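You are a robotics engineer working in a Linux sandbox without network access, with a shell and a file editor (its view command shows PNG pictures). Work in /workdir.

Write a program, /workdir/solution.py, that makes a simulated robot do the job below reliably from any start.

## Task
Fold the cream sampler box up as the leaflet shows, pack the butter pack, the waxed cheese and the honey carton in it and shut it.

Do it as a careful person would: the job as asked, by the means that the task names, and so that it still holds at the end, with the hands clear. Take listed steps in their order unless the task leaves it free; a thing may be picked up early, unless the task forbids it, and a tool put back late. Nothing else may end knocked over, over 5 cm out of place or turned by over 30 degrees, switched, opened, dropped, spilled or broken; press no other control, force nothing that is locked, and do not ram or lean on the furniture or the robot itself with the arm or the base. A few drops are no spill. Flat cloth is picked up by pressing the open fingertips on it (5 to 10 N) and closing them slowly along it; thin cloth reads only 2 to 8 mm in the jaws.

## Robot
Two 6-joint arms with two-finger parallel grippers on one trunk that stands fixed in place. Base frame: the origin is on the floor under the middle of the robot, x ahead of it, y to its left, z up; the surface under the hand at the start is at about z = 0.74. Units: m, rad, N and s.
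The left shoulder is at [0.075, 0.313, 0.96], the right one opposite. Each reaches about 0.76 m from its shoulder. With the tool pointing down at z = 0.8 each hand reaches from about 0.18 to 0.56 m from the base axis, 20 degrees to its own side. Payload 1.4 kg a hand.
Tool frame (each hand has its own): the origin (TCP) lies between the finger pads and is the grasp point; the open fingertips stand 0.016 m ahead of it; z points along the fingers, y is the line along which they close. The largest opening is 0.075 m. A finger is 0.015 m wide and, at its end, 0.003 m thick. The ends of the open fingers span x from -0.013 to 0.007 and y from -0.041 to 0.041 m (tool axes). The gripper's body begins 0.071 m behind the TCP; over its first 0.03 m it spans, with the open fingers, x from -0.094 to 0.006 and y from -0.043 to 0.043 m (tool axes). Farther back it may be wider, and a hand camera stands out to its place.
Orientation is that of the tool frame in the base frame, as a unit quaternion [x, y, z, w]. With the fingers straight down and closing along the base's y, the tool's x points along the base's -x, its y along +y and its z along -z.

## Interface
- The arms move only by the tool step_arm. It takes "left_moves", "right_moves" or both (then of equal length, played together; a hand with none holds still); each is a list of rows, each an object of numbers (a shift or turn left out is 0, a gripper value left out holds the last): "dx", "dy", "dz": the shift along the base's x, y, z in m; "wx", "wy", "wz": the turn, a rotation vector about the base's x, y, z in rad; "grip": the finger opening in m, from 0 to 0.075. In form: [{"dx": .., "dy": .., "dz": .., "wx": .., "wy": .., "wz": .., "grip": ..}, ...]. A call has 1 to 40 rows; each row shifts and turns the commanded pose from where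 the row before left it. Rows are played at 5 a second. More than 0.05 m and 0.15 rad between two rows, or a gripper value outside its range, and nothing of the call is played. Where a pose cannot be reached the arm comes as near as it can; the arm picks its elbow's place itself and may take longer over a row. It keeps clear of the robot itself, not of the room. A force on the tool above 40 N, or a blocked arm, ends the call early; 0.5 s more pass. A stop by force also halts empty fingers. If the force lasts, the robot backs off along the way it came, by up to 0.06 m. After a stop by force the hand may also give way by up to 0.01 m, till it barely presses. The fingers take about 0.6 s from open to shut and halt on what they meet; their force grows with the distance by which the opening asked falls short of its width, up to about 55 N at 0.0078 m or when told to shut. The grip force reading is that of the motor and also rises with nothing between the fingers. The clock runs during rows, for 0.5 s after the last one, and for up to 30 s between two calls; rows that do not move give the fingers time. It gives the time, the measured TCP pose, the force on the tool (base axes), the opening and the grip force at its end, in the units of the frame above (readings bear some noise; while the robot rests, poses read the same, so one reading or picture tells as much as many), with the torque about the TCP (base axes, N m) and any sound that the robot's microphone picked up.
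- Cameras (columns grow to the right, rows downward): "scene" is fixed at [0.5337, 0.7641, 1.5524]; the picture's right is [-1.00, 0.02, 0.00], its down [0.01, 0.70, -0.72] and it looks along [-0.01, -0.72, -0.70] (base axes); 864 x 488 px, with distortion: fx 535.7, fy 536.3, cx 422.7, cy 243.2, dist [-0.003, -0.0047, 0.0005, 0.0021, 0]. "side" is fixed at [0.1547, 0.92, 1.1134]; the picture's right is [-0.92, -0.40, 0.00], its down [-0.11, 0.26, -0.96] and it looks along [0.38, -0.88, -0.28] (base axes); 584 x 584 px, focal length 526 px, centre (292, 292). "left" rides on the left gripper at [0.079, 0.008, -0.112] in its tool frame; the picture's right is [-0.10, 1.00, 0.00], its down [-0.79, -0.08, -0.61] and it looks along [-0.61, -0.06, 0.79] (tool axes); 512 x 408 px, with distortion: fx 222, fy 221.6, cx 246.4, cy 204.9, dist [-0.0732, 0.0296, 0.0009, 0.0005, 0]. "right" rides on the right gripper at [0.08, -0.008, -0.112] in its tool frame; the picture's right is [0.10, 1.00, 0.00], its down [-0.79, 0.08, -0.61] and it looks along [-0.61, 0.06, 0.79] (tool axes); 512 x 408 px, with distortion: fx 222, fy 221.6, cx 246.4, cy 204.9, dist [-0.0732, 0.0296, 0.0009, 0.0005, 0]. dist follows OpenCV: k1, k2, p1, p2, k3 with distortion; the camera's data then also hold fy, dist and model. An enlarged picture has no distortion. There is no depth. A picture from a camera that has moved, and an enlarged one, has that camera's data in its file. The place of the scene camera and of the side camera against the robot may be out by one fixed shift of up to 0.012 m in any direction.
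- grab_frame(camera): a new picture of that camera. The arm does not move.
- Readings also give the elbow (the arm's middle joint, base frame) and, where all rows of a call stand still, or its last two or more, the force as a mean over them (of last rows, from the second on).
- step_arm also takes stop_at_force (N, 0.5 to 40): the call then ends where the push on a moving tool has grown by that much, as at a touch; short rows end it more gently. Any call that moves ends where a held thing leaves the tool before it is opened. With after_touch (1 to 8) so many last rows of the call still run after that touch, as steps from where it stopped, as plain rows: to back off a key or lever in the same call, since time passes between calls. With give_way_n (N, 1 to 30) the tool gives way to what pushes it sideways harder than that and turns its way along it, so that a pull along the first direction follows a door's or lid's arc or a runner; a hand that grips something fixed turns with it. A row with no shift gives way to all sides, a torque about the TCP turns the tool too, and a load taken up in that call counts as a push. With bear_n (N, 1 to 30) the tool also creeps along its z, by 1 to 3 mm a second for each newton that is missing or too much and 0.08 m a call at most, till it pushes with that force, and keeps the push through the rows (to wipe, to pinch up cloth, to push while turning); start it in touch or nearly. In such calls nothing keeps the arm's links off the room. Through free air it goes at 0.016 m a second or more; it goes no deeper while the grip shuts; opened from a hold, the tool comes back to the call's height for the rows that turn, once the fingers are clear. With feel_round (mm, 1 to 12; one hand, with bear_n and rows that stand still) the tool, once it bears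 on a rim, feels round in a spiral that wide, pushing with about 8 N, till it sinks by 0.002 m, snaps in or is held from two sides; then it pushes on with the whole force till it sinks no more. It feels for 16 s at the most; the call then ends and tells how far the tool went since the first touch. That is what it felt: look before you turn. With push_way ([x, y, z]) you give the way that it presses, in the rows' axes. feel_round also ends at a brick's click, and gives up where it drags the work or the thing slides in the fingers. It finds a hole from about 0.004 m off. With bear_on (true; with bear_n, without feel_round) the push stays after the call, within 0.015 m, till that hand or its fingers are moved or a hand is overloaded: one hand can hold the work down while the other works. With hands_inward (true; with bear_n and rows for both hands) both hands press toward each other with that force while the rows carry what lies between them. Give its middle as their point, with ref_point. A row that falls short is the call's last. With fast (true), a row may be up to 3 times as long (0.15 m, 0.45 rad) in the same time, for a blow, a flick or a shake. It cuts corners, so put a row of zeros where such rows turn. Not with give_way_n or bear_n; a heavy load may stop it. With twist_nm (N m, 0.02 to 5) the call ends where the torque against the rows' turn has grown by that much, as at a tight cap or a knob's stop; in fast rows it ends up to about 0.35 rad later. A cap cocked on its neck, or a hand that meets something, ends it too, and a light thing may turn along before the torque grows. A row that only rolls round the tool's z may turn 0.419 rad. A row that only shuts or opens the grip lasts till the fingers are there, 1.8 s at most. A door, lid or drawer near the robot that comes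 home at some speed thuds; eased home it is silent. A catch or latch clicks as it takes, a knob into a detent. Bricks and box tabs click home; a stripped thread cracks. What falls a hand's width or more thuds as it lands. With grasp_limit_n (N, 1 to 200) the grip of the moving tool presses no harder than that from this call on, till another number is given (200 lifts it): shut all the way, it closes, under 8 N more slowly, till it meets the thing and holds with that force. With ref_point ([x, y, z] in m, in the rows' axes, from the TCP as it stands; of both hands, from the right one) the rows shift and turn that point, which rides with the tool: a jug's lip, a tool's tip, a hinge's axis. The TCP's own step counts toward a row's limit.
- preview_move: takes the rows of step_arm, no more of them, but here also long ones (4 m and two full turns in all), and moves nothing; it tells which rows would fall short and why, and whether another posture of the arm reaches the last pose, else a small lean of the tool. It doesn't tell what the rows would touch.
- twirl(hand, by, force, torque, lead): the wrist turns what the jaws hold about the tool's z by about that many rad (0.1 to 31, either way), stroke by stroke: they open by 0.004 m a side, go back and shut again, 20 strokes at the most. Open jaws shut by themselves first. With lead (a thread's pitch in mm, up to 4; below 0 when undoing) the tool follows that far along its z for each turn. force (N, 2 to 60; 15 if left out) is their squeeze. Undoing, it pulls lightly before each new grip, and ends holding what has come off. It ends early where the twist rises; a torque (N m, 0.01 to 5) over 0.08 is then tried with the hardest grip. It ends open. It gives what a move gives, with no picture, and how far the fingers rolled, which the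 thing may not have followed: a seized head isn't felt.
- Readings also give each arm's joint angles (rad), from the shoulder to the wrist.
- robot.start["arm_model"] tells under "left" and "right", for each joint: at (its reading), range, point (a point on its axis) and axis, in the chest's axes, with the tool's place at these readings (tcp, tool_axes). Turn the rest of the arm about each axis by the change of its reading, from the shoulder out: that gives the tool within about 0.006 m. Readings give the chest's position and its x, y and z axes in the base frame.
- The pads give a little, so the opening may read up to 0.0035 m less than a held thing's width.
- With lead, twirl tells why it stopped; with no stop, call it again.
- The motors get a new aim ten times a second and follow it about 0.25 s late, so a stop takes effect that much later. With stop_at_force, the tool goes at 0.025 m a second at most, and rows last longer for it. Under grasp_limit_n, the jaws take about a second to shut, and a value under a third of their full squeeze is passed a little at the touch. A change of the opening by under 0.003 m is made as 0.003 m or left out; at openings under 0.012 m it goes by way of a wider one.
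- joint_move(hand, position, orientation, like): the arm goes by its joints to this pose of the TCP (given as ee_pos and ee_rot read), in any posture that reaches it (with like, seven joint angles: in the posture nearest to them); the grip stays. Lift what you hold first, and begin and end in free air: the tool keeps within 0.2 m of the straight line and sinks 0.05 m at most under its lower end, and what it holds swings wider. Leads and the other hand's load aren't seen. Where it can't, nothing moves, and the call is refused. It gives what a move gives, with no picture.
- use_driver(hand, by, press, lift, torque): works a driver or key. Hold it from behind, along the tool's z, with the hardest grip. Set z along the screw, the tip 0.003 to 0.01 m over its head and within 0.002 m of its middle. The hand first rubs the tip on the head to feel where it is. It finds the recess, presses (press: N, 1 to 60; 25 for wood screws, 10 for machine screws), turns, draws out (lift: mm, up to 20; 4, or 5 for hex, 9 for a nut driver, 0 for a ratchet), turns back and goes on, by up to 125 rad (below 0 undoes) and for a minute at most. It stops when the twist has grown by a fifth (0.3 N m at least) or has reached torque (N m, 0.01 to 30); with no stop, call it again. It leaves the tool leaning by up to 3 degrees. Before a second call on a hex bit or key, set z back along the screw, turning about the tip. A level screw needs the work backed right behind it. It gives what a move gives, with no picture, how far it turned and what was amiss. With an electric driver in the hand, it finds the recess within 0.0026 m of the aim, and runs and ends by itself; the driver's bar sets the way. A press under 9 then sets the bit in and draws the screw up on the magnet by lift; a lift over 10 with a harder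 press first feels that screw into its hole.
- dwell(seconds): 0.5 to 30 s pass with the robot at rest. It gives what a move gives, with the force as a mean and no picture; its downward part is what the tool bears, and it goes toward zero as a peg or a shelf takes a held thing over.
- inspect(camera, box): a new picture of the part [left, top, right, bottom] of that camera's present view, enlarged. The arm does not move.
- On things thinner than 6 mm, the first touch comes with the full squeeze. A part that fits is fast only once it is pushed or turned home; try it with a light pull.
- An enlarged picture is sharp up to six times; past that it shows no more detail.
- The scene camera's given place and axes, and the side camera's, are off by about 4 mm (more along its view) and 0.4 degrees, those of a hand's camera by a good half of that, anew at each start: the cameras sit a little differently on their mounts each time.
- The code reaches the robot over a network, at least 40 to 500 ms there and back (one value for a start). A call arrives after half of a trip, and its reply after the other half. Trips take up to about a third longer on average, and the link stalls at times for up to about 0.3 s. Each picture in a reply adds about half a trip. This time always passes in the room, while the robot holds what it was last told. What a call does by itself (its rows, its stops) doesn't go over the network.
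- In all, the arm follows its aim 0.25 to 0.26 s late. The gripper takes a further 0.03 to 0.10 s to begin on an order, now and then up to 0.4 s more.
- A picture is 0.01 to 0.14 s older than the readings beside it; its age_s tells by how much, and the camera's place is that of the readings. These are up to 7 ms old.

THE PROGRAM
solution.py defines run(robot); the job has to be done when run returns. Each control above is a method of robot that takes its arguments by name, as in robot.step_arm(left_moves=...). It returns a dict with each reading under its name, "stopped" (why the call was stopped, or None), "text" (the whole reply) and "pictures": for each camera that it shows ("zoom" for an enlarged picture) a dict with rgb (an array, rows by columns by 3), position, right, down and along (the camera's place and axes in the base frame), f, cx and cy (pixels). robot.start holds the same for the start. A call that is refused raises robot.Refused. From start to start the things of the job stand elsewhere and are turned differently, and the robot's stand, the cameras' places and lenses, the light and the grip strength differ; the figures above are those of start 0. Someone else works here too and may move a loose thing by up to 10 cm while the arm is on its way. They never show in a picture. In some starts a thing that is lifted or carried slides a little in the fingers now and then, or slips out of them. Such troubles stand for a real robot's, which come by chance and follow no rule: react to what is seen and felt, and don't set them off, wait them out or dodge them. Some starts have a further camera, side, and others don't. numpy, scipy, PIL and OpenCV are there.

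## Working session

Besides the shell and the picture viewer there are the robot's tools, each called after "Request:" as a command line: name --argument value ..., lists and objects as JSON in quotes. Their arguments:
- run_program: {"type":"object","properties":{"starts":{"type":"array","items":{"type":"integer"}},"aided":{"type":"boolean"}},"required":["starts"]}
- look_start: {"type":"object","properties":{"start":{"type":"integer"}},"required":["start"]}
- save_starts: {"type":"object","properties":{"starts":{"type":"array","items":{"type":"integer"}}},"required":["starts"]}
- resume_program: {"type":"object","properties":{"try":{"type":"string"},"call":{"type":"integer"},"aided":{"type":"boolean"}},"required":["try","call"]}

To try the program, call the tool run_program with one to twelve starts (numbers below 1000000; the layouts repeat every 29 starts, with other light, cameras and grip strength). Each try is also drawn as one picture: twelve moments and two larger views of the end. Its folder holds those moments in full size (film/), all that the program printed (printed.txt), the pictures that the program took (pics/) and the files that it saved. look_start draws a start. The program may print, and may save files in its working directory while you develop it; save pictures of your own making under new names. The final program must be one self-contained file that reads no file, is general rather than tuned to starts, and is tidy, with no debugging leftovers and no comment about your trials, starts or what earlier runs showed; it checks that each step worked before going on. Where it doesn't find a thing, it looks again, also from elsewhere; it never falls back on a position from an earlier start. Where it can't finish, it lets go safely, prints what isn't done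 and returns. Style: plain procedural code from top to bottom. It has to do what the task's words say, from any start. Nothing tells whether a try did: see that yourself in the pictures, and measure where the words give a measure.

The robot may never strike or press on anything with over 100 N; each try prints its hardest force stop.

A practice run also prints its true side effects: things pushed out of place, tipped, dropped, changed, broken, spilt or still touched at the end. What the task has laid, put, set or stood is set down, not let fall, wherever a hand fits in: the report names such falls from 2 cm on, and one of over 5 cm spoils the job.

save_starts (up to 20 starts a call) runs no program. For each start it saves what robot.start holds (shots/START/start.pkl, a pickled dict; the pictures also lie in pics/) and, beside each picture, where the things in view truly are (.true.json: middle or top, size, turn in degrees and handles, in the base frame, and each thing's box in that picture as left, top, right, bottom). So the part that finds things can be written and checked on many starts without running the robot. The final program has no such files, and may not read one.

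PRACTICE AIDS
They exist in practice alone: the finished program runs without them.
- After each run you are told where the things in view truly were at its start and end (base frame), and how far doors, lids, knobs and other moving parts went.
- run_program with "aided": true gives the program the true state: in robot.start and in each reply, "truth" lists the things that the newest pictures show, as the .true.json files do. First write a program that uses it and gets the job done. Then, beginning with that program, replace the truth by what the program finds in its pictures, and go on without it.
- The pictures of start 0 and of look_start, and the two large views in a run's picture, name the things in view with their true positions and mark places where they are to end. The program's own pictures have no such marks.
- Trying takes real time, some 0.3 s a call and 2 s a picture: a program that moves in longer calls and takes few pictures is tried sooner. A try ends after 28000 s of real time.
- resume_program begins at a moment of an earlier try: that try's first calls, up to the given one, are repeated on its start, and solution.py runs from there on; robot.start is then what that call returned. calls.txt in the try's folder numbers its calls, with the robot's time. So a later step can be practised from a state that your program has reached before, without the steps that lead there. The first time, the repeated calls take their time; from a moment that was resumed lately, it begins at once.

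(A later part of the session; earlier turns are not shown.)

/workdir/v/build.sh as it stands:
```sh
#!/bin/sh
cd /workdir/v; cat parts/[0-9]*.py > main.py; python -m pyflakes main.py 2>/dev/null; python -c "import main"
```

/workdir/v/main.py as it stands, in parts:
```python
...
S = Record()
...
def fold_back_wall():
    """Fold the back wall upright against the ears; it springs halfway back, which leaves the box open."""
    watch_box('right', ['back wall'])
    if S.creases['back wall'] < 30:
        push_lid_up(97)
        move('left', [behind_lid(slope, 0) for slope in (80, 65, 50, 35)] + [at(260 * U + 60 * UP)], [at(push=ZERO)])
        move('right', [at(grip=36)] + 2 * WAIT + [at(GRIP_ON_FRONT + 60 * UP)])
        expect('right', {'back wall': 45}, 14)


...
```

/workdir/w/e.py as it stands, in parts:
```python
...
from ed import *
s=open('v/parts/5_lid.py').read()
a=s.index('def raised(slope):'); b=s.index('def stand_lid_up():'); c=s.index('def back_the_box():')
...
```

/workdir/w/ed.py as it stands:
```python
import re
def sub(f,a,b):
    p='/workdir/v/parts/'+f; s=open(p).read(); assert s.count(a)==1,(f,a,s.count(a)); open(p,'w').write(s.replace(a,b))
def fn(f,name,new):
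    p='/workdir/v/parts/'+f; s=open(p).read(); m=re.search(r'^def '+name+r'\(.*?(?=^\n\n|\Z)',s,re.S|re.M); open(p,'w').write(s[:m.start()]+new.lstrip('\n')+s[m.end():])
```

```bash
cd /workdir && python v/sh.py - | cut -c1-250; python v/sh.py - t push_lid_up fold_back_wall stand_lid_up back_the_box | cut -c1-200
```

```text
# 105_start18
  439 box r ok 0.90/242 [329.7  -3.3   0.4] err [-0.4 -0.5  0.1] 
  446 box r ok 0.96/299 [360.3 -44.1  88.9] err [-1.8  1.7 -0.4] 
== 17 turning the box for the back wall ok n=446 t=1016 cpu=1 [365. -41.  90.] Rfe=90 wt=88 fw=89 iw=91 Rs=90 Lfe=90 Rbe=95 bw=16 Ls=89 Lbe=95 Rw=97 Lw=95 fl=56 
  449 box r ok 0.93/298 [360.1 -43.8  88.9] err [-2.   2.  -0.4] bw=18/16
  461 box r ok 0.93/312 [360.4 -38.5  88.8] err [-1.7  2.3 -0.5] bw=40/37
== 18 the back wall ok n=461 t=1049 cpu=1 [365. -36.  90.] Rfe=90 wt=87 fw=89 iw=92 Rs=90 Lfe=90 Rbe=95 bw=37 Ls=89 Lbe=95 Rw=97 Lw=95 fl=56 
  464 box r ok 0.90/314 [360.4 -38.5  88.8] err [-1.7  2.3 -0.6] 
  471 box r ok 0.89/263 [330.9  -7.1  -0.1] err [ 0.8 -1.3  0.6] 
== 19 turning the box for packing ok n=471 t=1070 cpu=0 [333.  -1.   0.] Rfe=90 wt=87 fw=89 iw=92 Rs=90 Lfe=90 Rbe=95 bw=36 Ls=89 Lbe=95 Rw=97 Lw=95 fl=56  but[146. 427.  16.] wax[ 32. 425.  16.] hon[ 101. -393.   16.]
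  475 box l ok 0.91/292 [329.6  -5.1  -0.5] err [-0.5  0.7  0.2] 
  478 butter [478.1 419.1  -0. ] err [ 2.1 -2.1] -1
  490 box l ok 0.91/302 [330.3  -4.4  -0.5] err [0.2 1.4 0.2] 
== 20 packing the butter pack ok n=490 t=1115 cpu=1 [333.  -1.   0.] Rfe=90 wt=87 fw=89 iw=92 Rs=90 Lfe=90 Rbe=95 bw=36 Ls=89 Lbe=95 Rw=97 Lw=95 fl=56  but[ 4.  3. 19.] wax[ 32. 425.  16.] hon[ 101. -393.   16.]
  493 box l ok 0.94/315 [330.3  -4.1  -0.5] err [0.2 1.7 0.2] 
  496 waxed  [363.2 418.   -0.9] err [ 1.1 -1.2] 7
  508 box l ok 0.89/279 [330.5  -4.4  -0.5] err [0.4 1.4 0.2] 
== 21 packing the waxed cheese ok n=508 t=1155 cpu=1 [333.  -1.   0.] Rfe=90 wt=87 fw=89 iw=92 Rs=90 Lfe=90 Rbe=95 bw=36 Ls=89 Lbe=95 Rw=97 Lw=95 fl=56  but[ 4.  3. 19.] wax[ 4. 56. 19.] hon[ 101. -393.   16.]
  511 box l ok 0.88/274 [330.5  -4.8  -0.4] err [0.4 1.1 0.3] 
  515 honey  [ 425.3 -401.2   -1.9] err [-5.8 -2.4] 0
  527 box r ok 0.87/272 [330.5  -7.1  -0.2] err [ 0.4 -1.3  0.5] 
== 22 packing the honey carton ok n=527 t=1197 cpu=1 [333.  -1.   0.] Rfe=90 wt=87 fw=89 iw=92 Rs=90 Lfe=90 Rbe=95 bw=36 Ls=89 Lbe=95 Rw=97 Lw=95 fl=56  but[ 4.  3. 19.] wax[ 4. 56. 19.] hon[  3. -54.  19.]
  530 box r ok 0.83/287 [331.   -7.2  -0.1] err [ 0.9 -1.3  0.6] 
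  537 box r ok 0.97/291 [360.1 -44.6  88.2] err [-1.   2.2 -0.1] Lfe=83/90
== 23 turning the box for shutting ok n=537 t=1221 cpu=0 [364. -42.  89.] Rfe=90 wt=87 fw=89 iw=92 Rs=90 Lfe=90 Rbe=95 bw=36 Ls=89 Lbe=95 Rw=97 Lw=95 fl=56  but[ 3.9  3.1 19. ] wax[ 4.  56.1 19. ] hon[  1.9 -54.   19. ]
  540 box r ok 0.96/302 [359.9 -44.6  88.1] err [-1.2  2.3 -0.2] bw=38/36 lid=-1/0 Lfe=82/90
  582 box l ok 0.88/277 [359.9 -45.3  87.9] err [-1.2 -0.5 -0.4] bw=88/88 lid=93/94 fl=56/86 Lfe=80/90 Rbe=99/92
== 24 shutting the box ok n=582 t=1316 cpu=1 [364. -40.  89.] Rfe=90 wt=86 fw=89 iw=93 Rs=90 Lfe=90 Rbe=92 bw=88 Ls=90 Lbe=92 Rw=97 Lw=95 lid=94 fl=86  but[ 3.9  3.1 19. ] wax[ 5.  55.1 19. ] hon[  2.9 -54.   19. ]
# 105_start18
453 push_lid_up:1390 L[295.6 1.6 61.6] e[-0.6 -1.6 -1.6] F[-1.2 -0.7 1.] w0.0 box [3. -0.9] -1
454 push_lid_up:1391 L[202.8 2.7 12.5] e[-2.8 -2.7 3.5] F[0.4 0.3 -0.9] w0.0 R[-62.1 -0. 36.8] e[-0.9 0. -1.8] F[1.5 -0.8 5.9] w8.6/50N box [3. -0.9] -1
455 push_lid_up:1392 L[59.9 4.1 124.6] e[1. -4.1 -1.9] F[1.8 0.6 0.8] w0.0 R[-60.5 1.4 36.7] e[-2.5 -1.4 -1.7] F[0.4 -0.1 6.4] w8.6/50N box [3. -1.9] -1 tilt1 bw=90 lid=8
456 fold_back_wall:1401 L[258.7 3. 61.1] e[1.3 -3. -1.1] F[-2.1 2.8 -0.2] w0.0 R[-62.6 0.3 36.7] e[-0.4 -0.3 -1.7] F[0.8 -0.1 0.9] w8.6/50N box [3. -1.9] 0 bw=37 lid=1
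457 fold_back_wall:1402 R[-64. 1.3 92.] e[1. -1.3 3.] F[-0.4 2.1 -1.1] w35.6 box [3. -1.9] 0 wt=87
544 push_lid_up:1390 L[296.9 1.1 61.1] e[-1.9 -1.1 -1.1] F[-0.4 -0.6 1.4] w0.0 box [0.8 -1.1] 0
545 push_lid_up:1391 L[201.5 2.1 12.6] e[-1.5 -2.1 3.4] F[0.9 -1.6 0.] w0.0 R[-63.7 1.5 35.8] e[0.7 -1.5 -0.8] F[0.8 0.4 5.7] w8.6/50N box [0.8 -1.1] 0
546 push_lid_up:1392 L[41.8 1.9 117.5] e[-2.1 -1.9 0.] F[3.5 0.5 1.] w0.0 R[-62.3 3.1 35.8] e[-0.7 -3.1 -0.8] F[-3. 2.5 5.] w8.6/50N box [0.8 -1.1] 0 bw=91 lid=20
547 stand_lid_up:1453 L[49.4 2.4 116.1] e[-0.5 -2.4 4.6] F[0.7 0.4 -0.9] w0.0 R[-63.9 2.2 35.7] e[0.9 -2.2 -0.7] F[-0.4 1.4 -0.3] w8.6/50N box [0.8 -1.1] 0 lid=16
548 stand_lid_up:1454 R[-104.7 2.3 125.9] e[-0.3 -2.3 4.1] F[1.1 -0.9 -1.1] w27.6 box [0.8 -1.1] 0
549 stand_lid_up:1458 R[13.9 0.6 207.4] e[-1. -0.6 -0.8] F[-1.1 -0.4 2.2] w39.6 box [0.8 -1.1] 0
550 back_the_box:1463 R[-46.7 1.8 125.8] e[-2. -1.8 2.1] F[0.6 -1. 1.6] w39.6 box [0.8 -1.1] 0 lid=47 fl=67
551 back_the_box:1465 L[139.5 0.3 12.2] e[-1.5 -0.3 -2.2] F[0.9 3.6 1.5] w69.8 box [0.8 -1.1] 0
552 back_the_box:1467 L[124.6 0.3 1.1] e[-4.6 -0.3 -1.1] F[0. -0.9 15.5] w68.8 box [0.8 -1.1] 0
```

```bash
cd /workdir && python - <<'E'
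import sys; sys.path.insert(0,'w')
from ed import *
sub('5_lid.py',"if S.creases['back wall'] < 30:","if S.creases['back wall'] < 28:")
sub('5_lid.py',"{'back wall': 45}, 14)","{'back wall': 40}, 12)")
E
sh v/build.sh; cp v/main.py v/snap/main_106.py
```

```text
(no output)
```

Request:
run_program --starts '[33,34,35,36,37,38,39,40,41,42]' --aided true

```text
start 33: the program ran to its end; ended at 1185 s after 603 calls; force stops 0; side effects: none; picture: runs/106_start33/film.png
truly, at the start (base frame, m): cream sampler box middle [0.401, -0.104, 0.741], turned -111.0 degrees; butter pack middle [0.487, 0.113, 0.756], turned 99.0 degrees; cream sampler box inside top [0.403, -0.105, 0.743], turned -111.0 degrees; waxed cheese middle [0.259, 0.169, 0.756], turned 39.0 degrees; honey carton middle [0.351, -0.388, 0.756], turned -80.0 degrees; cream sampler box right side middle [0.355, -0.223, 0.741], turned to 0.0 degrees (shut 90.0, open 0.0); cream sampler box left front ear middle [0.36, 0.048, 0.741], turned to -0.0 degrees (shut 90.0, open 0.0); cream sampler box right front ear middle [0.269, -0.189, 0.741], turned to -0.0 degrees (shut 90.0, open 0.0); cream sampler box right back ear middle [0.441, -0.256, 0.741], turned to 0.0 degrees (shut 90.0, open 0.0); cream sampler box left side middle [0.447, 0.015, 0.741], turned to 0.0 degrees (shut 90.0, open 0.0); cream sampler box inner wall middle [0.261, -0.05, 0.741], turned to -0.0 degrees (shut 90.0, open 0.0); cream sampler box wall top middle [0.288, -0.06, 0.741], turned to -0.0 degrees (shut 90.0, open 0.0); cream sampler box front wall middle [0.315, -0.071, 0.741], turned to -0.0 degrees (shut 90.0, open 0.0); cream sampler box back wall middle [0.487, -0.137, 0.741], turned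 to -0.0 degrees (shut 90.0, open 0.0); cream sampler box right lid wing middle [0.529, -0.278, 0.741], turned to 0.0 degrees (shut 90.0, open 0.0); cream sampler box left back ear middle [0.532, -0.019, 0.741], turned to 0.0 degrees (shut 90.0, open 0.0)
truly, at the end (base frame, m): cream sampler box middle [0.364, -0.048, 0.741], turned -2.0 degrees; butter pack middle [0.362, -0.044, 0.759], turned -92.0 degrees; cream sampler box inside top [0.364, -0.047, 0.743], turned -2.0 degrees; waxed cheese middle [0.309, -0.046, 0.759], turned 38.0 degrees; honey carton middle [0.423, -0.045, 0.759], turned 88.0 degrees; cream sampler box lid middle [0.365, -0.041, 0.792], turned to 92.9 degrees (shut 90.0, open 0.0); cream sampler box back wall middle [0.366, 0.019, 0.767], turned to 87.6 degrees (shut 90.0, open 0.0); cream sampler box left back ear middle [0.293, 0.017, 0.767], turned to 89.6 degrees (shut 90.0, open 0.0); cream sampler box right back ear middle [0.439, 0.013, 0.767], turned to 89.5 degrees (shut 90.0, open 0.0); cream sampler box left lid wing middle [0.268, -0.041, 0.773], turned to 92.3 degrees (shut 90.0, open 0.0); cream sampler box left side middle [0.263, -0.045, 0.767], turned to 89.3 degrees (shut 90.0, open 0.0); cream sampler box wall top middle [0.363, -0.112, 0.793], turned to 86.5 degrees (shut 90.0, open 0.0); cream sampler box right lid wing middle [0.459, -0.047, 0.773], turned to 96.1 degrees (shut 90.0, open 0.0); cream sampler box lid flap middle [0.363, -0.103, 0.77], turned to 86.8 degrees (shut 90.0, open 0.0); cream sampler box right side middle [0.466, -0.051, 0.767], turned to 89.9 degrees (shut 90.0, open 0.0); cream sampler box inner wall middle [0.363, -0.108, 0.768], turned to 92.7 degrees (shut 90.0, open 0.0)
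truly, parts that move: cream sampler box right side turns from 90 (shut) to 0 (open) degrees: 0 at the start, 0 to 144.6 on the way, 89.9 at the end; cream sampler box left front ear turns from 90 (shut) to 0 (open) degrees: -0 at the start, -20.4 to 149.3 on the way, 89.6 at the end; cream sampler box right front ear turns from 90 (shut) to 0 (open) degrees: -0 at the start, -23.4 to 149.2 on the way, 89.6 at the end; cream sampler box right back ear turns from 90 (shut) to 0 (open) degrees: 0 at the start, -23.4 to 172 on the way, 89.5 at the end; cream sampler box left side turns from 90 (shut) to 0 (open) degrees: 0 at the start, 0 to 143.4 on the way, 89.3 at the end; cream sampler box inner wall turns from 90 (shut) to 0 (open) degrees: -0 at the start, -1.1 to 110.5 on the way, 92.7 at the end; cream sampler box wall top turns from 90 (shut) to 0 (open) degrees: -0 at the start, -0 to 106.9 on the way, 86.5 at the end; cream sampler box front wall turns from 90 (shut) to 0 (open) degrees: -0 at the start, -0.1 to 91.7 on the way, 89.4 at the end

start 34: the program ran to its end; ended at 1196 s after 642 calls; force stops 0; side effects: none; picture: runs/106_start34/film.png
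truly, at the start (base frame, m): cream sampler box middle [0.435, 0.048, 0.741], turned -83.0 degrees; butter pack middle [0.511, 0.314, 0.756], turned -95.0 degrees; cream sampler box inside top [0.436, 0.048, 0.743], turned -83.0 degrees; waxed cheese middle [0.313, 0.253, 0.756], turned 55.0 degrees; honey carton middle [0.393, -0.238, 0.756], turned 93.0 degrees; cream sampler box left front ear middle [0.327, 0.162, 0.741], turned to -0.0 degrees (shut 90.0, open 0.0); cream sampler box left side middle [0.418, 0.174, 0.741], turned to 0.0 degrees (shut 90.0, open 0.0); cream sampler box right front ear middle [0.359, -0.09, 0.741], turned to -0.0 degrees (shut 90.0, open 0.0); cream sampler box inner wall middle [0.286, 0.029, 0.741], turned to -0.0 degrees (shut 90.0, open 0.0); cream sampler box wall top middle [0.315, 0.033, 0.741], turned to -0.0 degrees (shut 90.0, open 0.0); cream sampler box front wall middle [0.343, 0.036, 0.741], turned to -0.0 degrees (shut 90.0, open 0.0); cream sampler box left back ear middle [0.509, 0.186, 0.741], turned to 0.0 degrees (shut 90.0, open 0.0); cream sampler box right side middle [0.451, -0.078, 0.741], turned to 0.0 degrees (shut 90.0, open 0.0); cream sampler box back wall middle [0.526, 0.06, 0.741], turned to -0.0 degrees (shut 90.0, open 0.0); cream sampler box left lid wing middle [0.6, 0.187, 0.741], turned to 0.0 degrees (shut 90.0, open 0.0); cream sampler box right back ear middle [0.542, -0.066, 0.741], turned to 0.0 degrees (shut 90.0, open 0.0)
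truly, at the end (base frame, m): cream sampler box middle [0.364, -0.046, 0.741], turned -1.0 degrees; butter pack middle [0.362, -0.041, 0.759], turned -91.0 degrees; cream sampler box inside top [0.364, -0.044, 0.743], turned -1.0 degrees; waxed cheese middle [0.304, -0.04, 0.759], turned 56.0 degrees; honey carton middle [0.425, -0.044, 0.759], turned -91.0 degrees; cream sampler box lid middle [0.364, -0.038, 0.791], turned to 93.7 degrees (shut 90.0, open 0.0); cream sampler box back wall middle [0.365, 0.022, 0.767], turned to 87.6 degrees (shut 90.0, open 0.0); cream sampler box left back ear middle [0.292, 0.019, 0.767], turned to 89.6 degrees (shut 90.0, open 0.0); cream sampler box right back ear middle [0.438, 0.017, 0.767], turned to 89.5 degrees (shut 90.0, open 0.0); cream sampler box left lid wing middle [0.268, -0.04, 0.772], turned to 93.1 degrees (shut 90.0, open 0.0); cream sampler box left side middle [0.262, -0.044, 0.767], turned to 89.5 degrees (shut 90.0, open 0.0); cream sampler box wall top middle [0.363, -0.109, 0.793], turned to 85.7 degrees (shut 90.0, open 0.0); cream sampler box right lid wing middle [0.461, -0.042, 0.772], turned to 90.3 degrees (shut 90.0, open 0.0); cream sampler box lid flap middle [0.363, -0.101, 0.769], turned to 86.0 degrees (shut 90.0, open 0.0); cream sampler box right side middle [0.465, -0.047, 0.767], turned to 89.9 degrees (shut 90.0, open 0.0); cream sampler box inner wall middle [0.363, -0.105, 0.768], turned to 93.4 degrees (shut 90.0, open 0.0)
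truly, parts that move: cream sampler box left front ear turns from 90 (shut) to 0 (open) degrees: -0 at the start, -23.6 to 149.3 on the way, 89.6 at the end; cream sampler box left side turns from 90 (shut) to 0 (open) degrees: 0 at the start, 0 to 144.6 on the way, 89.5 at the end; cream sampler box right front ear turns from 90 (shut) to 0 (open) degrees: -0 at the start, -12.7 to 149.1 on the way, 89.6 at the end; cream sampler box inner wall turns from 90 (shut) to 0 (open) degrees: -0 at the start, -1.3 to 109.7 on the way, 93.4 at the end; cream sampler box wall top turns from 90 (shut) to 0 (open) degrees: -0 at the start, -0 to 104.3 on the way, 85.7 at the end; cream sampler box front wall turns from 90 (shut) to 0 (open) degrees: -0 at the start, -0.2 to 91.4 on the way, 89.4 at the end; cream sampler box left back ear turns from 90 (shut) to 0 (open) degrees: 0 at the start, -23.5 to 172.1 on the way, 89.6 at the end; cream sampler box right side turns from 90 (shut) to 0 (open) degrees: 0 at the start, 0 to 140.7 on the way, 89.9 at the end

start 35: the program ran to its end; ended at 1267 s after 600 calls; force stops 0; side effects: none; picture: runs/106_start35/film.png
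truly, at the start (base frame, m): cream sampler box middle [0.435, -0.012, 0.741], turned -128.0 degrees; butter pack middle [0.437, 0.242, 0.756], turned 82.0 degrees; cream sampler box inside top [0.437, -0.014, 0.743], turned -128.0 degrees; waxed cheese middle [0.35, 0.253, 0.756], turned -94.0 degrees; honey carton middle [0.563, -0.31, 0.756], turned -18.0 degrees; cream sampler box inner wall middle [0.318, 0.08, 0.741], turned to -0.0 degrees (shut 90.0, open 0.0); cream sampler box wall top middle [0.34, 0.062, 0.741], turned to -0.0 degrees (shut 90.0, open 0.0); cream sampler box right front ear middle [0.284, -0.056, 0.741], turned to -0.0 degrees (shut 90.0, open 0.0); cream sampler box front wall middle [0.363, 0.044, 0.741], turned to -0.0 degrees (shut 90.0, open 0.0); cream sampler box left front ear middle [0.441, 0.145, 0.741], turned to -0.0 degrees (shut 90.0, open 0.0); cream sampler box right side middle [0.357, -0.113, 0.741], turned to 0.0 degrees (shut 90.0, open 0.0); cream sampler box right back ear middle [0.43, -0.169, 0.741], turned to 0.0 degrees (shut 90.0, open 0.0); cream sampler box left side middle [0.514, 0.088, 0.741], turned to 0.0 degrees (shut 90.0, open 0.0); cream sampler box back wall middle [0.508, -0.069, 0.741], turned to -0.0 degrees (shut 90.0, open 0.0); cream sampler box right lid wing middle [0.508, -0.216, 0.741], turned to 0.0 degrees (shut 90.0, open 0.0); cream sampler box left back ear middle [0.586, 0.031, 0.741], turned to 0.0 degrees (shut 90.0, open 0.0)
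truly, at the end (base frame, m): cream sampler box middle [0.361, -0.053, 0.741], turned -3.0 degrees; butter pack middle [0.36, -0.048, 0.759], turned 88.0 degrees; cream sampler box inside top [0.361, -0.051, 0.743], turned -3.0 degrees; waxed cheese middle [0.305, -0.046, 0.759], turned -98.0 degrees; honey carton middle [0.42, -0.05, 0.759], turned 85.0 degrees; cream sampler box lid middle [0.361, -0.046, 0.79], turned to 94.7 degrees (shut 90.0, open 0.0); cream sampler box back wall middle [0.364, 0.015, 0.767], turned to 87.7 degrees (shut 90.0, open 0.0); cream sampler box left back ear middle [0.291, 0.014, 0.767], turned to 89.6 degrees (shut 90.0, open 0.0); cream sampler box right back ear middle [0.437, 0.007, 0.767], turned to 89.5 degrees (shut 90.0, open 0.0); cream sampler box left lid wing middle [0.266, -0.044, 0.771], turned to 96.1 degrees (shut 90.0, open 0.0); cream sampler box left side middle [0.26, -0.048, 0.767], turned to 89.7 degrees (shut 90.0, open 0.0); cream sampler box wall top middle [0.358, -0.116, 0.793], turned to 87.4 degrees (shut 90.0, open 0.0); cream sampler box right lid wing middle [0.456, -0.052, 0.771], turned to 97.9 degrees (shut 90.0, open 0.0); cream sampler box lid flap middle [0.359, -0.108, 0.766], turned to 85.0 degrees (shut 90.0, open 0.0); cream sampler box right side middle [0.463, -0.058, 0.767], turned to 89.7 degrees (shut 90.0, open 0.0); cream sampler box inner wall middle [0.358, -0.112, 0.768], turned to 91.7 degrees (shut 90.0, open 0.0)
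truly, parts that move: cream sampler box inner wall turns from 90 (shut) to 0 (open) degrees: -0 at the start, -0.6 to 108.6 on the way, 91.7 at the end; cream sampler box wall top turns from 90 (shut) to 0 (open) degrees: -0 at the start, -0 to 110.1 on the way, 87.4 at the end; cream sampler box right front ear turns from 90 (shut) to 0 (open) degrees: -0 at the start, -22.1 to 149.9 on the way, 89.6 at the end; cream sampler box front wall turns from 90 (shut) to 0 (open) degrees: -0 at the start, -0.4 to 91.5 on the way, 89.4 at the end; cream sampler box left front ear turns from 90 (shut) to 0 (open) degrees: -0 at the start, -24.6 to 148.5 on the way, 89.6 at the end; cream sampler box right side turns from 90 (shut) to 0 (open) degrees: 0 at the start, 0 to 144.1 on the way, 89.7 at the end; cream sampler box right back ear turns from 90 (shut) to 0 (open) degrees: 0 at the start, -22.1 to 172.1 on the way, 89.5 at the end; cream sampler box left side turns from 90 (shut) to 0 (open) degrees: 0 at the start, 0 to 145 on the way, 89.7 at the end

start 36: the program ran to its end; ended at 1178 s after 598 calls; force stops 0; side effects: none; picture: runs/106_start36/film.png
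truly, at the start (base frame, m): cream sampler box middle [0.281, -0.149, 0.741], turned -111.0 degrees; butter pack middle [0.498, 0.126, 0.756], turned 145.0 degrees; cream sampler box inside top [0.283, -0.15, 0.743], turned -111.0 degrees; waxed cheese middle [0.404, 0.102, 0.756], turned 7.0 degrees; honey carton middle [0.433, -0.482, 0.756], turned 174.0 degrees; cream sampler box right back ear middle [0.32, -0.301, 0.741], turned to 0.0 degrees (shut 90.0, open 0.0); cream sampler box right side middle [0.235, -0.267, 0.741], turned to 0.0 degrees (shut 90.0, open 0.0); cream sampler box back wall middle [0.367, -0.183, 0.741], turned to -0.0 degrees (shut 90.0, open 0.0); cream sampler box right lid wing middle [0.409, -0.323, 0.741], turned to 0.0 degrees (shut 90.0, open 0.0); cream sampler box lid middle [0.448, -0.214, 0.741], turned to -0.0 degrees (shut 90.0, open 0.0); cream sampler box right front ear middle [0.149, -0.233, 0.741], turned to -0.0 degrees (shut 90.0, open 0.0); cream sampler box front wall middle [0.196, -0.115, 0.741], turned to -0.0 degrees (shut 90.0, open 0.0); cream sampler box wall top middle [0.169, -0.105, 0.741], turned to -0.0 degrees (shut 90.0, open 0.0); cream sampler box left back ear middle [0.413, -0.064, 0.741], turned to 0.0 degrees (shut 90.0, open 0.0); cream sampler box left side middle [0.328, -0.031, 0.741], turned to 0.0 degrees (shut 90.0, open 0.0); cream sampler box lid flap middle [0.525, -0.245, 0.741], turned to 0.0 degrees (shut 90.0, open 0.0)
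truly, at the end (base frame, m): cream sampler box middle [0.36, -0.046, 0.741], turned -2.0 degrees; butter pack middle [0.361, -0.043, 0.759], turned -92.0 degrees; cream sampler box inside top [0.361, -0.045, 0.743], turned -2.0 degrees; waxed cheese middle [0.305, -0.04, 0.759], turned -2.0 degrees; honey carton middle [0.42, -0.046, 0.759], turned -3.0 degrees; cream sampler box lid middle [0.361, -0.039, 0.79], turned to 94.2 degrees (shut 90.0, open 0.0); cream sampler box back wall middle [0.363, 0.021, 0.767], turned to 87.6 degrees (shut 90.0, open 0.0); cream sampler box left back ear middle [0.29, 0.02, 0.767], turned to 89.6 degrees (shut 90.0, open 0.0); cream sampler box right back ear middle [0.435, 0.015, 0.767], turned to 89.5 degrees (shut 90.0, open 0.0); cream sampler box left lid wing middle [0.264, -0.038, 0.771], turned to 90.9 degrees (shut 90.0, open 0.0); cream sampler box left side middle [0.259, -0.043, 0.767], turned to 89.6 degrees (shut 90.0, open 0.0); cream sampler box wall top middle [0.358, -0.11, 0.793], turned to 87.7 degrees (shut 90.0, open 0.0); cream sampler box right lid wing middle [0.457, -0.045, 0.771], turned to 92.9 degrees (shut 90.0, open 0.0); cream sampler box lid flap middle [0.359, -0.101, 0.767], turned to 85.5 degrees (shut 90.0, open 0.0); cream sampler box right side middle [0.462, -0.05, 0.767], turned to 90.2 degrees (shut 90.0, open 0.0); cream sampler box inner wall middle [0.358, -0.106, 0.768], turned to 91.5 degrees (shut 90.0, open 0.0)
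truly, parts that move: cream sampler box right back ear turns from 90 (shut) to 0 (open) degrees: 0 at the start, -21.2 to 172 on the way, 89.5 at the end; cream sampler box right side turns from 90 (shut) to 0 (open) degrees: 0 at the start, 0 to 143.8 on the way, 90.2 at the end; cream sampler box back wall turns from 90 (shut) to 0 (open) degrees: -0 at the start, -6.8 to 90.6 on the way, 87.6 at the end; cream sampler box right lid wing turns from 90 (shut) to 0 (open) degrees: 0 at the start, 0 to 166.4 on the way, 92.9 at the end; cream sampler box lid turns from 90 (shut) to 0 (open) degrees: -0 at the start, -0.2 to 94.2 on the way, 94.2 at the end; cream sampler box right front ear turns from 90 (shut) to 0 (open) degrees: -0 at the start, -21.2 to 149.4 on the way, 89.6 at the end; cream sampler box front wall turns from 90 (shut) to 0 (open) degrees: -0 at the start, -0.2 to 91.7 on the way, 89.4 at the end; cream sampler box wall top turns from 90 (shut) to 0 (open) degrees: -0 at the start, -0 to 110.9 on the way, 87.7 at the end

start 37: the program ran to its end; ended at 1246 s after 661 calls; force stops 0; side effects: none; picture: runs/106_start37/film.png
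truly, at the start (base frame, m): cream sampler box middle [0.524, -0.144, 0.741], turned 155.0 degrees; butter pack middle [0.513, 0.126, 0.756], turned -111.0 degrees; cream sampler box inside top [0.524, -0.146, 0.743], turned 155.0 degrees; waxed cheese middle [0.416, 0.193, 0.756], turned 99.0 degrees; honey carton middle [0.545, -0.493, 0.756], turned -52.0 degrees; cream sampler box right lid wing middle [0.342, -0.26, 0.741], turned to 0.0 degrees (shut 90.0, open 0.0); cream sampler box right back ear middle [0.37, -0.173, 0.741], turned to 0.0 degrees (shut 90.0, open 0.0); cream sampler box right side middle [0.409, -0.09, 0.741], turned to 0.0 degrees (shut 90.0, open 0.0); cream sampler box lid middle [0.448, -0.306, 0.741], turned to -0.0 degrees (shut 90.0, open 0.0); cream sampler box back wall middle [0.485, -0.228, 0.741], turned to -0.0 degrees (shut 90.0, open 0.0); cream sampler box right front ear middle [0.448, -0.006, 0.741], turned to -0.0 degrees (shut 90.0, open 0.0); cream sampler box lid flap middle [0.414, -0.381, 0.741], turned to 0.0 degrees (shut 90.0, open 0.0); cream sampler box left lid wing middle [0.552, -0.358, 0.741], turned to 0.0 degrees (shut 90.0, open 0.0); cream sampler box front wall middle [0.563, -0.06, 0.741], turned to -0.0 degrees (shut 90.0, open 0.0); cream sampler box left back ear middle [0.601, -0.281, 0.741], turned to 0.0 degrees (shut 90.0, open 0.0); cream sampler box wall top middle [0.576, -0.034, 0.741], turned to -0.0 degrees (shut 90.0, open 0.0)
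truly, at the end (base frame, m): cream sampler box middle [0.351, -0.048, 0.741], turned -1.0 degrees; butter pack middle [0.347, -0.045, 0.759], turned -92.0 degrees; cream sampler box inside top [0.351, -0.046, 0.743], turned -1.0 degrees; waxed cheese middle [0.293, -0.042, 0.759], turned 101.0 degrees; honey carton middle [0.405, -0.048, 0.759], turned -92.0 degrees; cream sampler box lid middle [0.351, -0.041, 0.792], turned to 93.0 degrees (shut 90.0, open 0.0); cream sampler box back wall middle [0.353, 0.02, 0.767], turned to 87.6 degrees (shut 90.0, open 0.0); cream sampler box left back ear middle [0.279, 0.017, 0.767], turned to 89.5 degrees (shut 90.0, open 0.0); cream sampler box right back ear middle [0.426, 0.014, 0.767], turned to 89.4 degrees (shut 90.0, open 0.0); cream sampler box left lid wing middle [0.256, -0.041, 0.773], turned to 97.2 degrees (shut 90.0, open 0.0); cream sampler box left side middle [0.249, -0.045, 0.767], turned to 89.4 degrees (shut 90.0, open 0.0); cream sampler box wall top middle [0.35, -0.111, 0.793], turned to 86.8 degrees (shut 90.0, open 0.0); cream sampler box right lid wing middle [0.447, -0.045, 0.773], turned to 94.0 degrees (shut 90.0, open 0.0); cream sampler box lid flap middle [0.35, -0.103, 0.77], turned to 86.7 degrees (shut 90.0, open 0.0); cream sampler box right side middle [0.453, -0.05, 0.767], turned to 89.4 degrees (shut 90.0, open 0.0); cream sampler box inner wall middle [0.35, -0.107, 0.768], turned to 92.4 degrees (shut 90.0, open 0.0)
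truly, parts that move: cream sampler box right lid wing turns from 90 (shut) to 0 (open) degrees: 0 at the start, 0 to 166.9 on the way, 94 at the end; cream sampler box right back ear turns from 90 (shut) to 0 (open) degrees: 0 at the start, -13.6 to 172.1 on the way, 89.4 at the end; cream sampler box right side turns from 90 (shut) to 0 (open) degrees: 0 at the start, 0 to 141.2 on the way, 89.4 at the end; cream sampler box lid turns from 90 (shut) to 0 (open) degrees: -0 at the start, -0.3 to 93 on the way, 93 at the end; cream sampler box back wall turns from 90 (shut) to 0 (open) degrees: -0 at the start, -7.1 to 90.6 on the way, 87.6 at the end; cream sampler box right front ear turns from 90 (shut) to 0 (open) degrees: -0 at the start, -13.7 to 149.2 on the way, 89.6 at the end; cream sampler box lid flap turns from 90 (shut) to 0 (open) degrees: 0 at the start, 0 to 99.1 on the way, 86.7 at the end; cream sampler box left lid wing turns from 90 (shut) to 0 (open) degrees: 0 at the start, 0 to 172 on the way, 97.2 at the end

start 38: the program ran to its end; ended at 1334 s after 653 calls; force stops 0; side effects: none; picture: runs/106_start38/film.png
truly, at the start (base frame, m): cream sampler box middle [0.476, 0.021, 0.741], turned 70.0 degrees; butter pack middle [0.454, 0.217, 0.756], turned 170.0 degrees; cream sampler box inside top [0.474, 0.022, 0.743], turned 70.0 degrees; waxed cheese middle [0.455, 0.349, 0.756], turned 151.0 degrees; honey carton middle [0.439, -0.248, 0.756], turned 25.0 degrees; cream sampler box left lid wing middle [0.265, -0.026, 0.741], turned to 0.0 degrees (shut 90.0, open 0.0); cream sampler box left back ear middle [0.347, -0.067, 0.741], turned to 0.0 degrees (shut 90.0, open 0.0); cream sampler box lid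 middle [0.307, 0.082, 0.741], turned to -0.0 degrees (shut 90.0, open 0.0); cream sampler box left side middle [0.433, -0.098, 0.741], turned to 0.0 degrees (shut 90.0, open 0.0); cream sampler box back wall middle [0.389, 0.053, 0.741], turned to -0.0 degrees (shut 90.0, open 0.0); cream sampler box right lid wing middle [0.344, 0.192, 0.741], turned to 0.0 degrees (shut 90.0, open 0.0); cream sampler box lid flap middle [0.23, 0.11, 0.741], turned to 0.0 degrees (shut 90.0, open 0.0); cream sampler box right back ear middle [0.433, 0.172, 0.741], turned to 0.0 degrees (shut 90.0, open 0.0); cream sampler box left front ear middle [0.52, -0.13, 0.741], turned to -0.0 degrees (shut 90.0, open 0.0); cream sampler box right side middle [0.519, 0.141, 0.741], turned to 0.0 degrees (shut 90.0, open 0.0); cream sampler box front wall middle [0.563, -0.01, 0.741], turned to -0.0 degrees (shut 90.0, open 0.0)
truly, at the end (base frame, m): cream sampler box middle [0.374, -0.048, 0.741], turned -2.0 degrees; butter pack middle [0.373, -0.048, 0.759], turned -92.0 degrees; cream sampler box inside top [0.374, -0.046, 0.743], turned -2.0 degrees; waxed cheese middle [0.317, -0.045, 0.759], turned 147.0 degrees; honey carton middle [0.429, -0.044, 0.759], turned 178.0 degrees; cream sampler box lid middle [0.374, -0.041, 0.793], turned to 92.0 degrees (shut 90.0, open 0.0); cream sampler box back wall middle [0.376, 0.02, 0.767], turned to 87.7 degrees (shut 90.0, open 0.0); cream sampler box left back ear middle [0.303, 0.017, 0.767], turned to 91.3 degrees (shut 90.0, open 0.0); cream sampler box left lid wing middle [0.279, -0.041, 0.774], turned to 97.2 degrees (shut 90.0, open 0.0); cream sampler box right back ear middle [0.449, 0.012, 0.767], turned to 91.1 degrees (shut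 90.0, open 0.0); cream sampler box left side middle [0.272, -0.044, 0.767], turned to 89.8 degrees (shut 90.0, open 0.0); cream sampler box wall top middle [0.372, -0.111, 0.793], turned to 86.9 degrees (shut 90.0, open 0.0); cream sampler box right lid wing middle [0.47, -0.047, 0.774], turned to 91.5 degrees (shut 90.0, open 0.0); cream sampler box lid flap middle [0.372, -0.103, 0.772], turned to 87.6 degrees (shut 90.0, open 0.0); cream sampler box inner wall middle [0.372, -0.107, 0.768], turned to 92.3 degrees (shut 90.0, open 0.0); cream sampler box right side middle [0.475, -0.051, 0.767], turned to 89.8 degrees (shut 90.0, open 0.0)
truly, parts that move: cream sampler box left lid wing turns from 90 (shut) to 0 (open) degrees: 0 at the start, 0 to 169.9 on the way, 97.2 at the end; cream sampler box left back ear turns from 90 (shut) to 0 (open) degrees: 0 at the start, -24.2 to 172 on the way, 91.3 at the end; cream sampler box lid turns from 90 (shut) to 0 (open) degrees: -0 at the start, -0.3 to 92.5 on the way, 92 at the end; cream sampler box left side turns from 90 (shut) to 0 (open) degrees: 0 at the start, 0 to 144.9 on the way, 89.8 at the end; cream sampler box back wall turns from 90 (shut) to 0 (open) degrees: -0 at the start, -6.7 to 90.6 on the way, 87.7 at the end; cream sampler box right lid wing turns from 90 (shut) to 0 (open) degrees: 0 at the start, 0 to 161.1 on the way, 91.5 at the end; cream sampler box lid flap turns from 90 (shut) to 0 (open) degrees: 0 at the start, 0 to 119.3 on the way, 87.6 at the end; cream sampler box right back ear turns from 90 (shut) to 0 (open) degrees: 0 at the start, -20.1 to 172 on the way, 91.1 at the end

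start 39: the program ran to its end; ended at 1263 s after 595 calls; force stops 0; side effects: none; picture: runs/106_start39/film.png
truly, at the start (base frame, m): cream sampler box middle [0.417, -0.028, 0.741], turned -74.0 degrees; butter pack middle [0.498, 0.183, 0.756], turned -40.0 degrees; cream sampler box inside top [0.419, -0.028, 0.743], turned -74.0 degrees; waxed cheese middle [0.256, 0.146, 0.756], turned -89.0 degrees; honey carton middle [0.335, -0.353, 0.756], turned -9.0 degrees; cream sampler box right front ear middle [0.363, -0.175, 0.741], turned to -0.0 degrees (shut 90.0, open 0.0); cream sampler box right side middle [0.452, -0.15, 0.741], turned to 0.0 degrees (shut 90.0, open 0.0); cream sampler box left front ear middle [0.293, 0.069, 0.741], turned to -0.0 degrees (shut 90.0, open 0.0); cream sampler box left side middle [0.382, 0.094, 0.741], turned to 0.0 degrees (shut 90.0, open 0.0); cream sampler box front wall middle [0.328, -0.053, 0.741], turned to -0.0 degrees (shut 90.0, open 0.0); cream sampler box wall top middle [0.301, -0.061, 0.741], turned to -0.0 degrees (shut 90.0, open 0.0); cream sampler box inner wall middle [0.273, -0.069, 0.741], turned to -0.0 degrees (shut 90.0, open 0.0); cream sampler box right back ear middle [0.54, -0.125, 0.741], turned to 0.0 degrees (shut 90.0, open 0.0); cream sampler box left back ear middle [0.471, 0.119, 0.741], turned to 0.0 degrees (shut 90.0, open 0.0); cream sampler box back wall middle [0.506, -0.003, 0.741], turned to -0.0 degrees (shut 90.0, open 0.0); cream sampler box right lid wing middle [0.624, -0.09, 0.741], turned to 0.0 degrees (shut 90.0, open 0.0)
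truly, at the end (base frame, m): cream sampler box middle [0.373, -0.048, 0.741], turned -1.0 degrees; butter pack middle [0.373, -0.044, 0.759], turned 89.0 degrees; cream sampler box inside top [0.373, -0.047, 0.743], turned -1.0 degrees; waxed cheese middle [0.32, -0.042, 0.759], turned -96.0 degrees; honey carton middle [0.429, -0.042, 0.759], turned 179.0 degrees; cream sampler box lid middle [0.373, -0.041, 0.791], turned to 94.1 degrees (shut 90.0, open 0.0); cream sampler box back wall middle [0.374, 0.019, 0.767], turned to 87.7 degrees (shut 90.0, open 0.0); cream sampler box left back ear middle [0.301, 0.016, 0.767], turned to 89.5 degrees (shut 90.0, open 0.0); cream sampler box right back ear middle [0.447, 0.014, 0.767], turned to 89.5 degrees (shut 90.0, open 0.0); cream sampler box left lid wing middle [0.277, -0.042, 0.772], turned to 95.5 degrees (shut 90.0, open 0.0); cream sampler box wall top middle [0.371, -0.112, 0.793], turned to 86.8 degrees (shut 90.0, open 0.0); cream sampler box left side middle [0.271, -0.047, 0.767], turned to 89.6 degrees (shut 90.0, open 0.0); cream sampler box right lid wing middle [0.468, -0.045, 0.772], turned to 95.4 degrees (shut 90.0, open 0.0); cream sampler box lid flap middle [0.372, -0.104, 0.767], turned to 85.6 degrees (shut 90.0, open 0.0); cream sampler box right side middle [0.474, -0.05, 0.767], turned to 90.0 degrees (shut 90.0, open 0.0); cream sampler box inner wall middle [0.371, -0.108, 0.768], turned to 92.3 degrees (shut 90.0, open 0.0)
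truly, parts that move: cream sampler box right front ear turns from 90 (shut) to 0 (open) degrees: -0 at the start, -25.3 to 149.7 on the way, 89.6 at the end; cream sampler box right side turns from 90 (shut) to 0 (open) degrees: 0 at the start, 0 to 145.3 on the way, 90 at the end; cream sampler box left front ear turns from 90 (shut) to 0 (open) degrees: -0 at the start, -22 to 148.7 on the way, 89.6 at the end; cream sampler box left side turns from 90 (shut) to 0 (open) degrees: 0 at the start, 0 to 144 on the way, 89.6 at the end; cream sampler box front wall turns from 90 (shut) to 0 (open) degrees: -0 at the start, -0 to 91.9 on the way, 89.4 at the end; cream sampler box wall top turns from 90 (shut) to 0 (open) degrees: -0 at the start, -0 to 105 on the way, 86.8 at the end; cream sampler box inner wall turns from 90 (shut) to 0 (open) degrees: -0 at the start, -0.6 to 110.6 on the way, 92.3 at the end; cream sampler box right back ear turns from 90 (shut) to 0 (open) degrees: 0 at the start, -25.3 to 172 on the way, 89.5 at the end

start 40: the program ran to its end; ended at 1186 s after 618 calls; force stops 0; side effects: none; picture: runs/106_start40/film.png
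truly, at the start (base frame, m): cream sampler box middle [0.45, -0.022, 0.741], turned -70.0 degrees; butter pack middle [0.292, 0.178, 0.756], turned -95.0 degrees; cream sampler box inside top [0.452, -0.022, 0.743], turned -70.0 degrees; waxed cheese middle [0.47, 0.174, 0.756], turned 76.0 degrees; honey carton middle [0.264, -0.379, 0.756], turned 113.0 degrees; cream sampler box right front ear middle [0.405, -0.173, 0.741], turned to -0.0 degrees (shut 90.0, open 0.0); cream sampler box left front ear middle [0.32, 0.066, 0.741], turned to -0.0 degrees (shut 90.0, open 0.0); cream sampler box left side middle [0.407, 0.097, 0.741], turned to 0.0 degrees (shut 90.0, open 0.0); cream sampler box inner wall middle [0.309, -0.073, 0.741], turned to -0.0 degrees (shut 90.0, open 0.0); cream sampler box wall top middle [0.336, -0.063, 0.741], turned to -0.0 degrees (shut 90.0, open 0.0); cream sampler box front wall middle [0.363, -0.053, 0.741], turned to -0.0 degrees (shut 90.0, open 0.0); cream sampler box right side middle [0.492, -0.142, 0.741], turned to 0.0 degrees (shut 90.0, open 0.0); cream sampler box left back ear middle [0.494, 0.128, 0.741], turned to 0.0 degrees (shut 90.0, open 0.0); cream sampler box right back ear middle [0.579, -0.111, 0.741], turned to 0.0 degrees (shut 90.0, open 0.0); cream sampler box back wall middle [0.537, 0.008, 0.741], turned to -0.0 degrees (shut 90.0, open 0.0); cream sampler box left lid wing middle [0.583, 0.148, 0.741], turned to 0.0 degrees (shut 90.0, open 0.0)
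truly, at the end (base frame, m): cream sampler box middle [0.364, -0.05, 0.741], turned -1.0 degrees; butter pack middle [0.362, -0.046, 0.759], turned -92.0 degrees; cream sampler box inside top [0.364, -0.049, 0.743], turned -1.0 degrees; waxed cheese middle [0.305, -0.044, 0.759], turned 82.0 degrees; honey carton middle [0.417, -0.049, 0.759], turned -92.0 degrees; cream sampler box lid middle [0.364, -0.043, 0.791], turned to 93.5 degrees (shut 90.0, open 0.0); cream sampler box back wall middle [0.365, 0.017, 0.767], turned to 87.6 degrees (shut 90.0, open 0.0); cream sampler box left back ear middle [0.292, 0.015, 0.767], turned to 89.4 degrees (shut 90.0, open 0.0); cream sampler box right back ear middle [0.438, 0.011, 0.767], turned to 89.5 degrees (shut 90.0, open 0.0); cream sampler box left lid wing middle [0.269, -0.044, 0.772], turned to 96.4 degrees (shut 90.0, open 0.0); cream sampler box left side middle [0.262, -0.048, 0.767], turned to 89.5 degrees (shut 90.0, open 0.0); cream sampler box wall top middle [0.362, -0.114, 0.793], turned to 85.3 degrees (shut 90.0, open 0.0); cream sampler box right lid wing middle [0.459, -0.048, 0.772], turned to 94.0 degrees (shut 90.0, open 0.0); cream sampler box lid flap middle [0.362, -0.106, 0.769], turned to 86.2 degrees (shut 90.0, open 0.0); cream sampler box right side middle [0.465, -0.053, 0.767], turned to 90.2 degrees (shut 90.0, open 0.0); cream sampler box inner wall middle [0.362, -0.11, 0.768], turned to 93.9 degrees (shut 90.0, open 0.0)
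truly, parts that move: cream sampler box right front ear turns from 90 (shut) to 0 (open) degrees: -0 at the start, -23.6 to 149.5 on the way, 89.6 at the end; cream sampler box left front ear turns from 90 (shut) to 0 (open) degrees: -0 at the start, -26.9 to 149.3 on the way, 89.6 at the end; cream sampler box left side turns from 90 (shut) to 0 (open) degrees: 0 at the start, 0 to 145.8 on the way, 89.5 at the end; cream sampler box inner wall turns from 90 (shut) to 0 (open) degrees: -0 at the start, -1.1 to 109.2 on the way, 93.9 at the end; cream sampler box wall top turns from 90 (shut) to 0 (open) degrees: -0 at the start, -0 to 99.4 on the way, 85.3 at the end; cream sampler box front wall turns from 90 (shut) to 0 (open) degrees: -0 at the start, -0.1 to 91.4 on the way, 89.5 at the end; cream sampler box right side turns from 90 (shut) to 0 (open) degrees: 0 at the start, 0 to 144.6 on the way, 90.2 at the end; cream sampler box left back ear turns from 90 (shut) to 0 (open) degrees: 0 at the start, -26.8 to 172.1 on the way, 89.4 at the end

start 41: the program ran to its end; ended at 1278 s after 660 calls; force stops 0; side effects: none; picture: runs/106_start41/film.png
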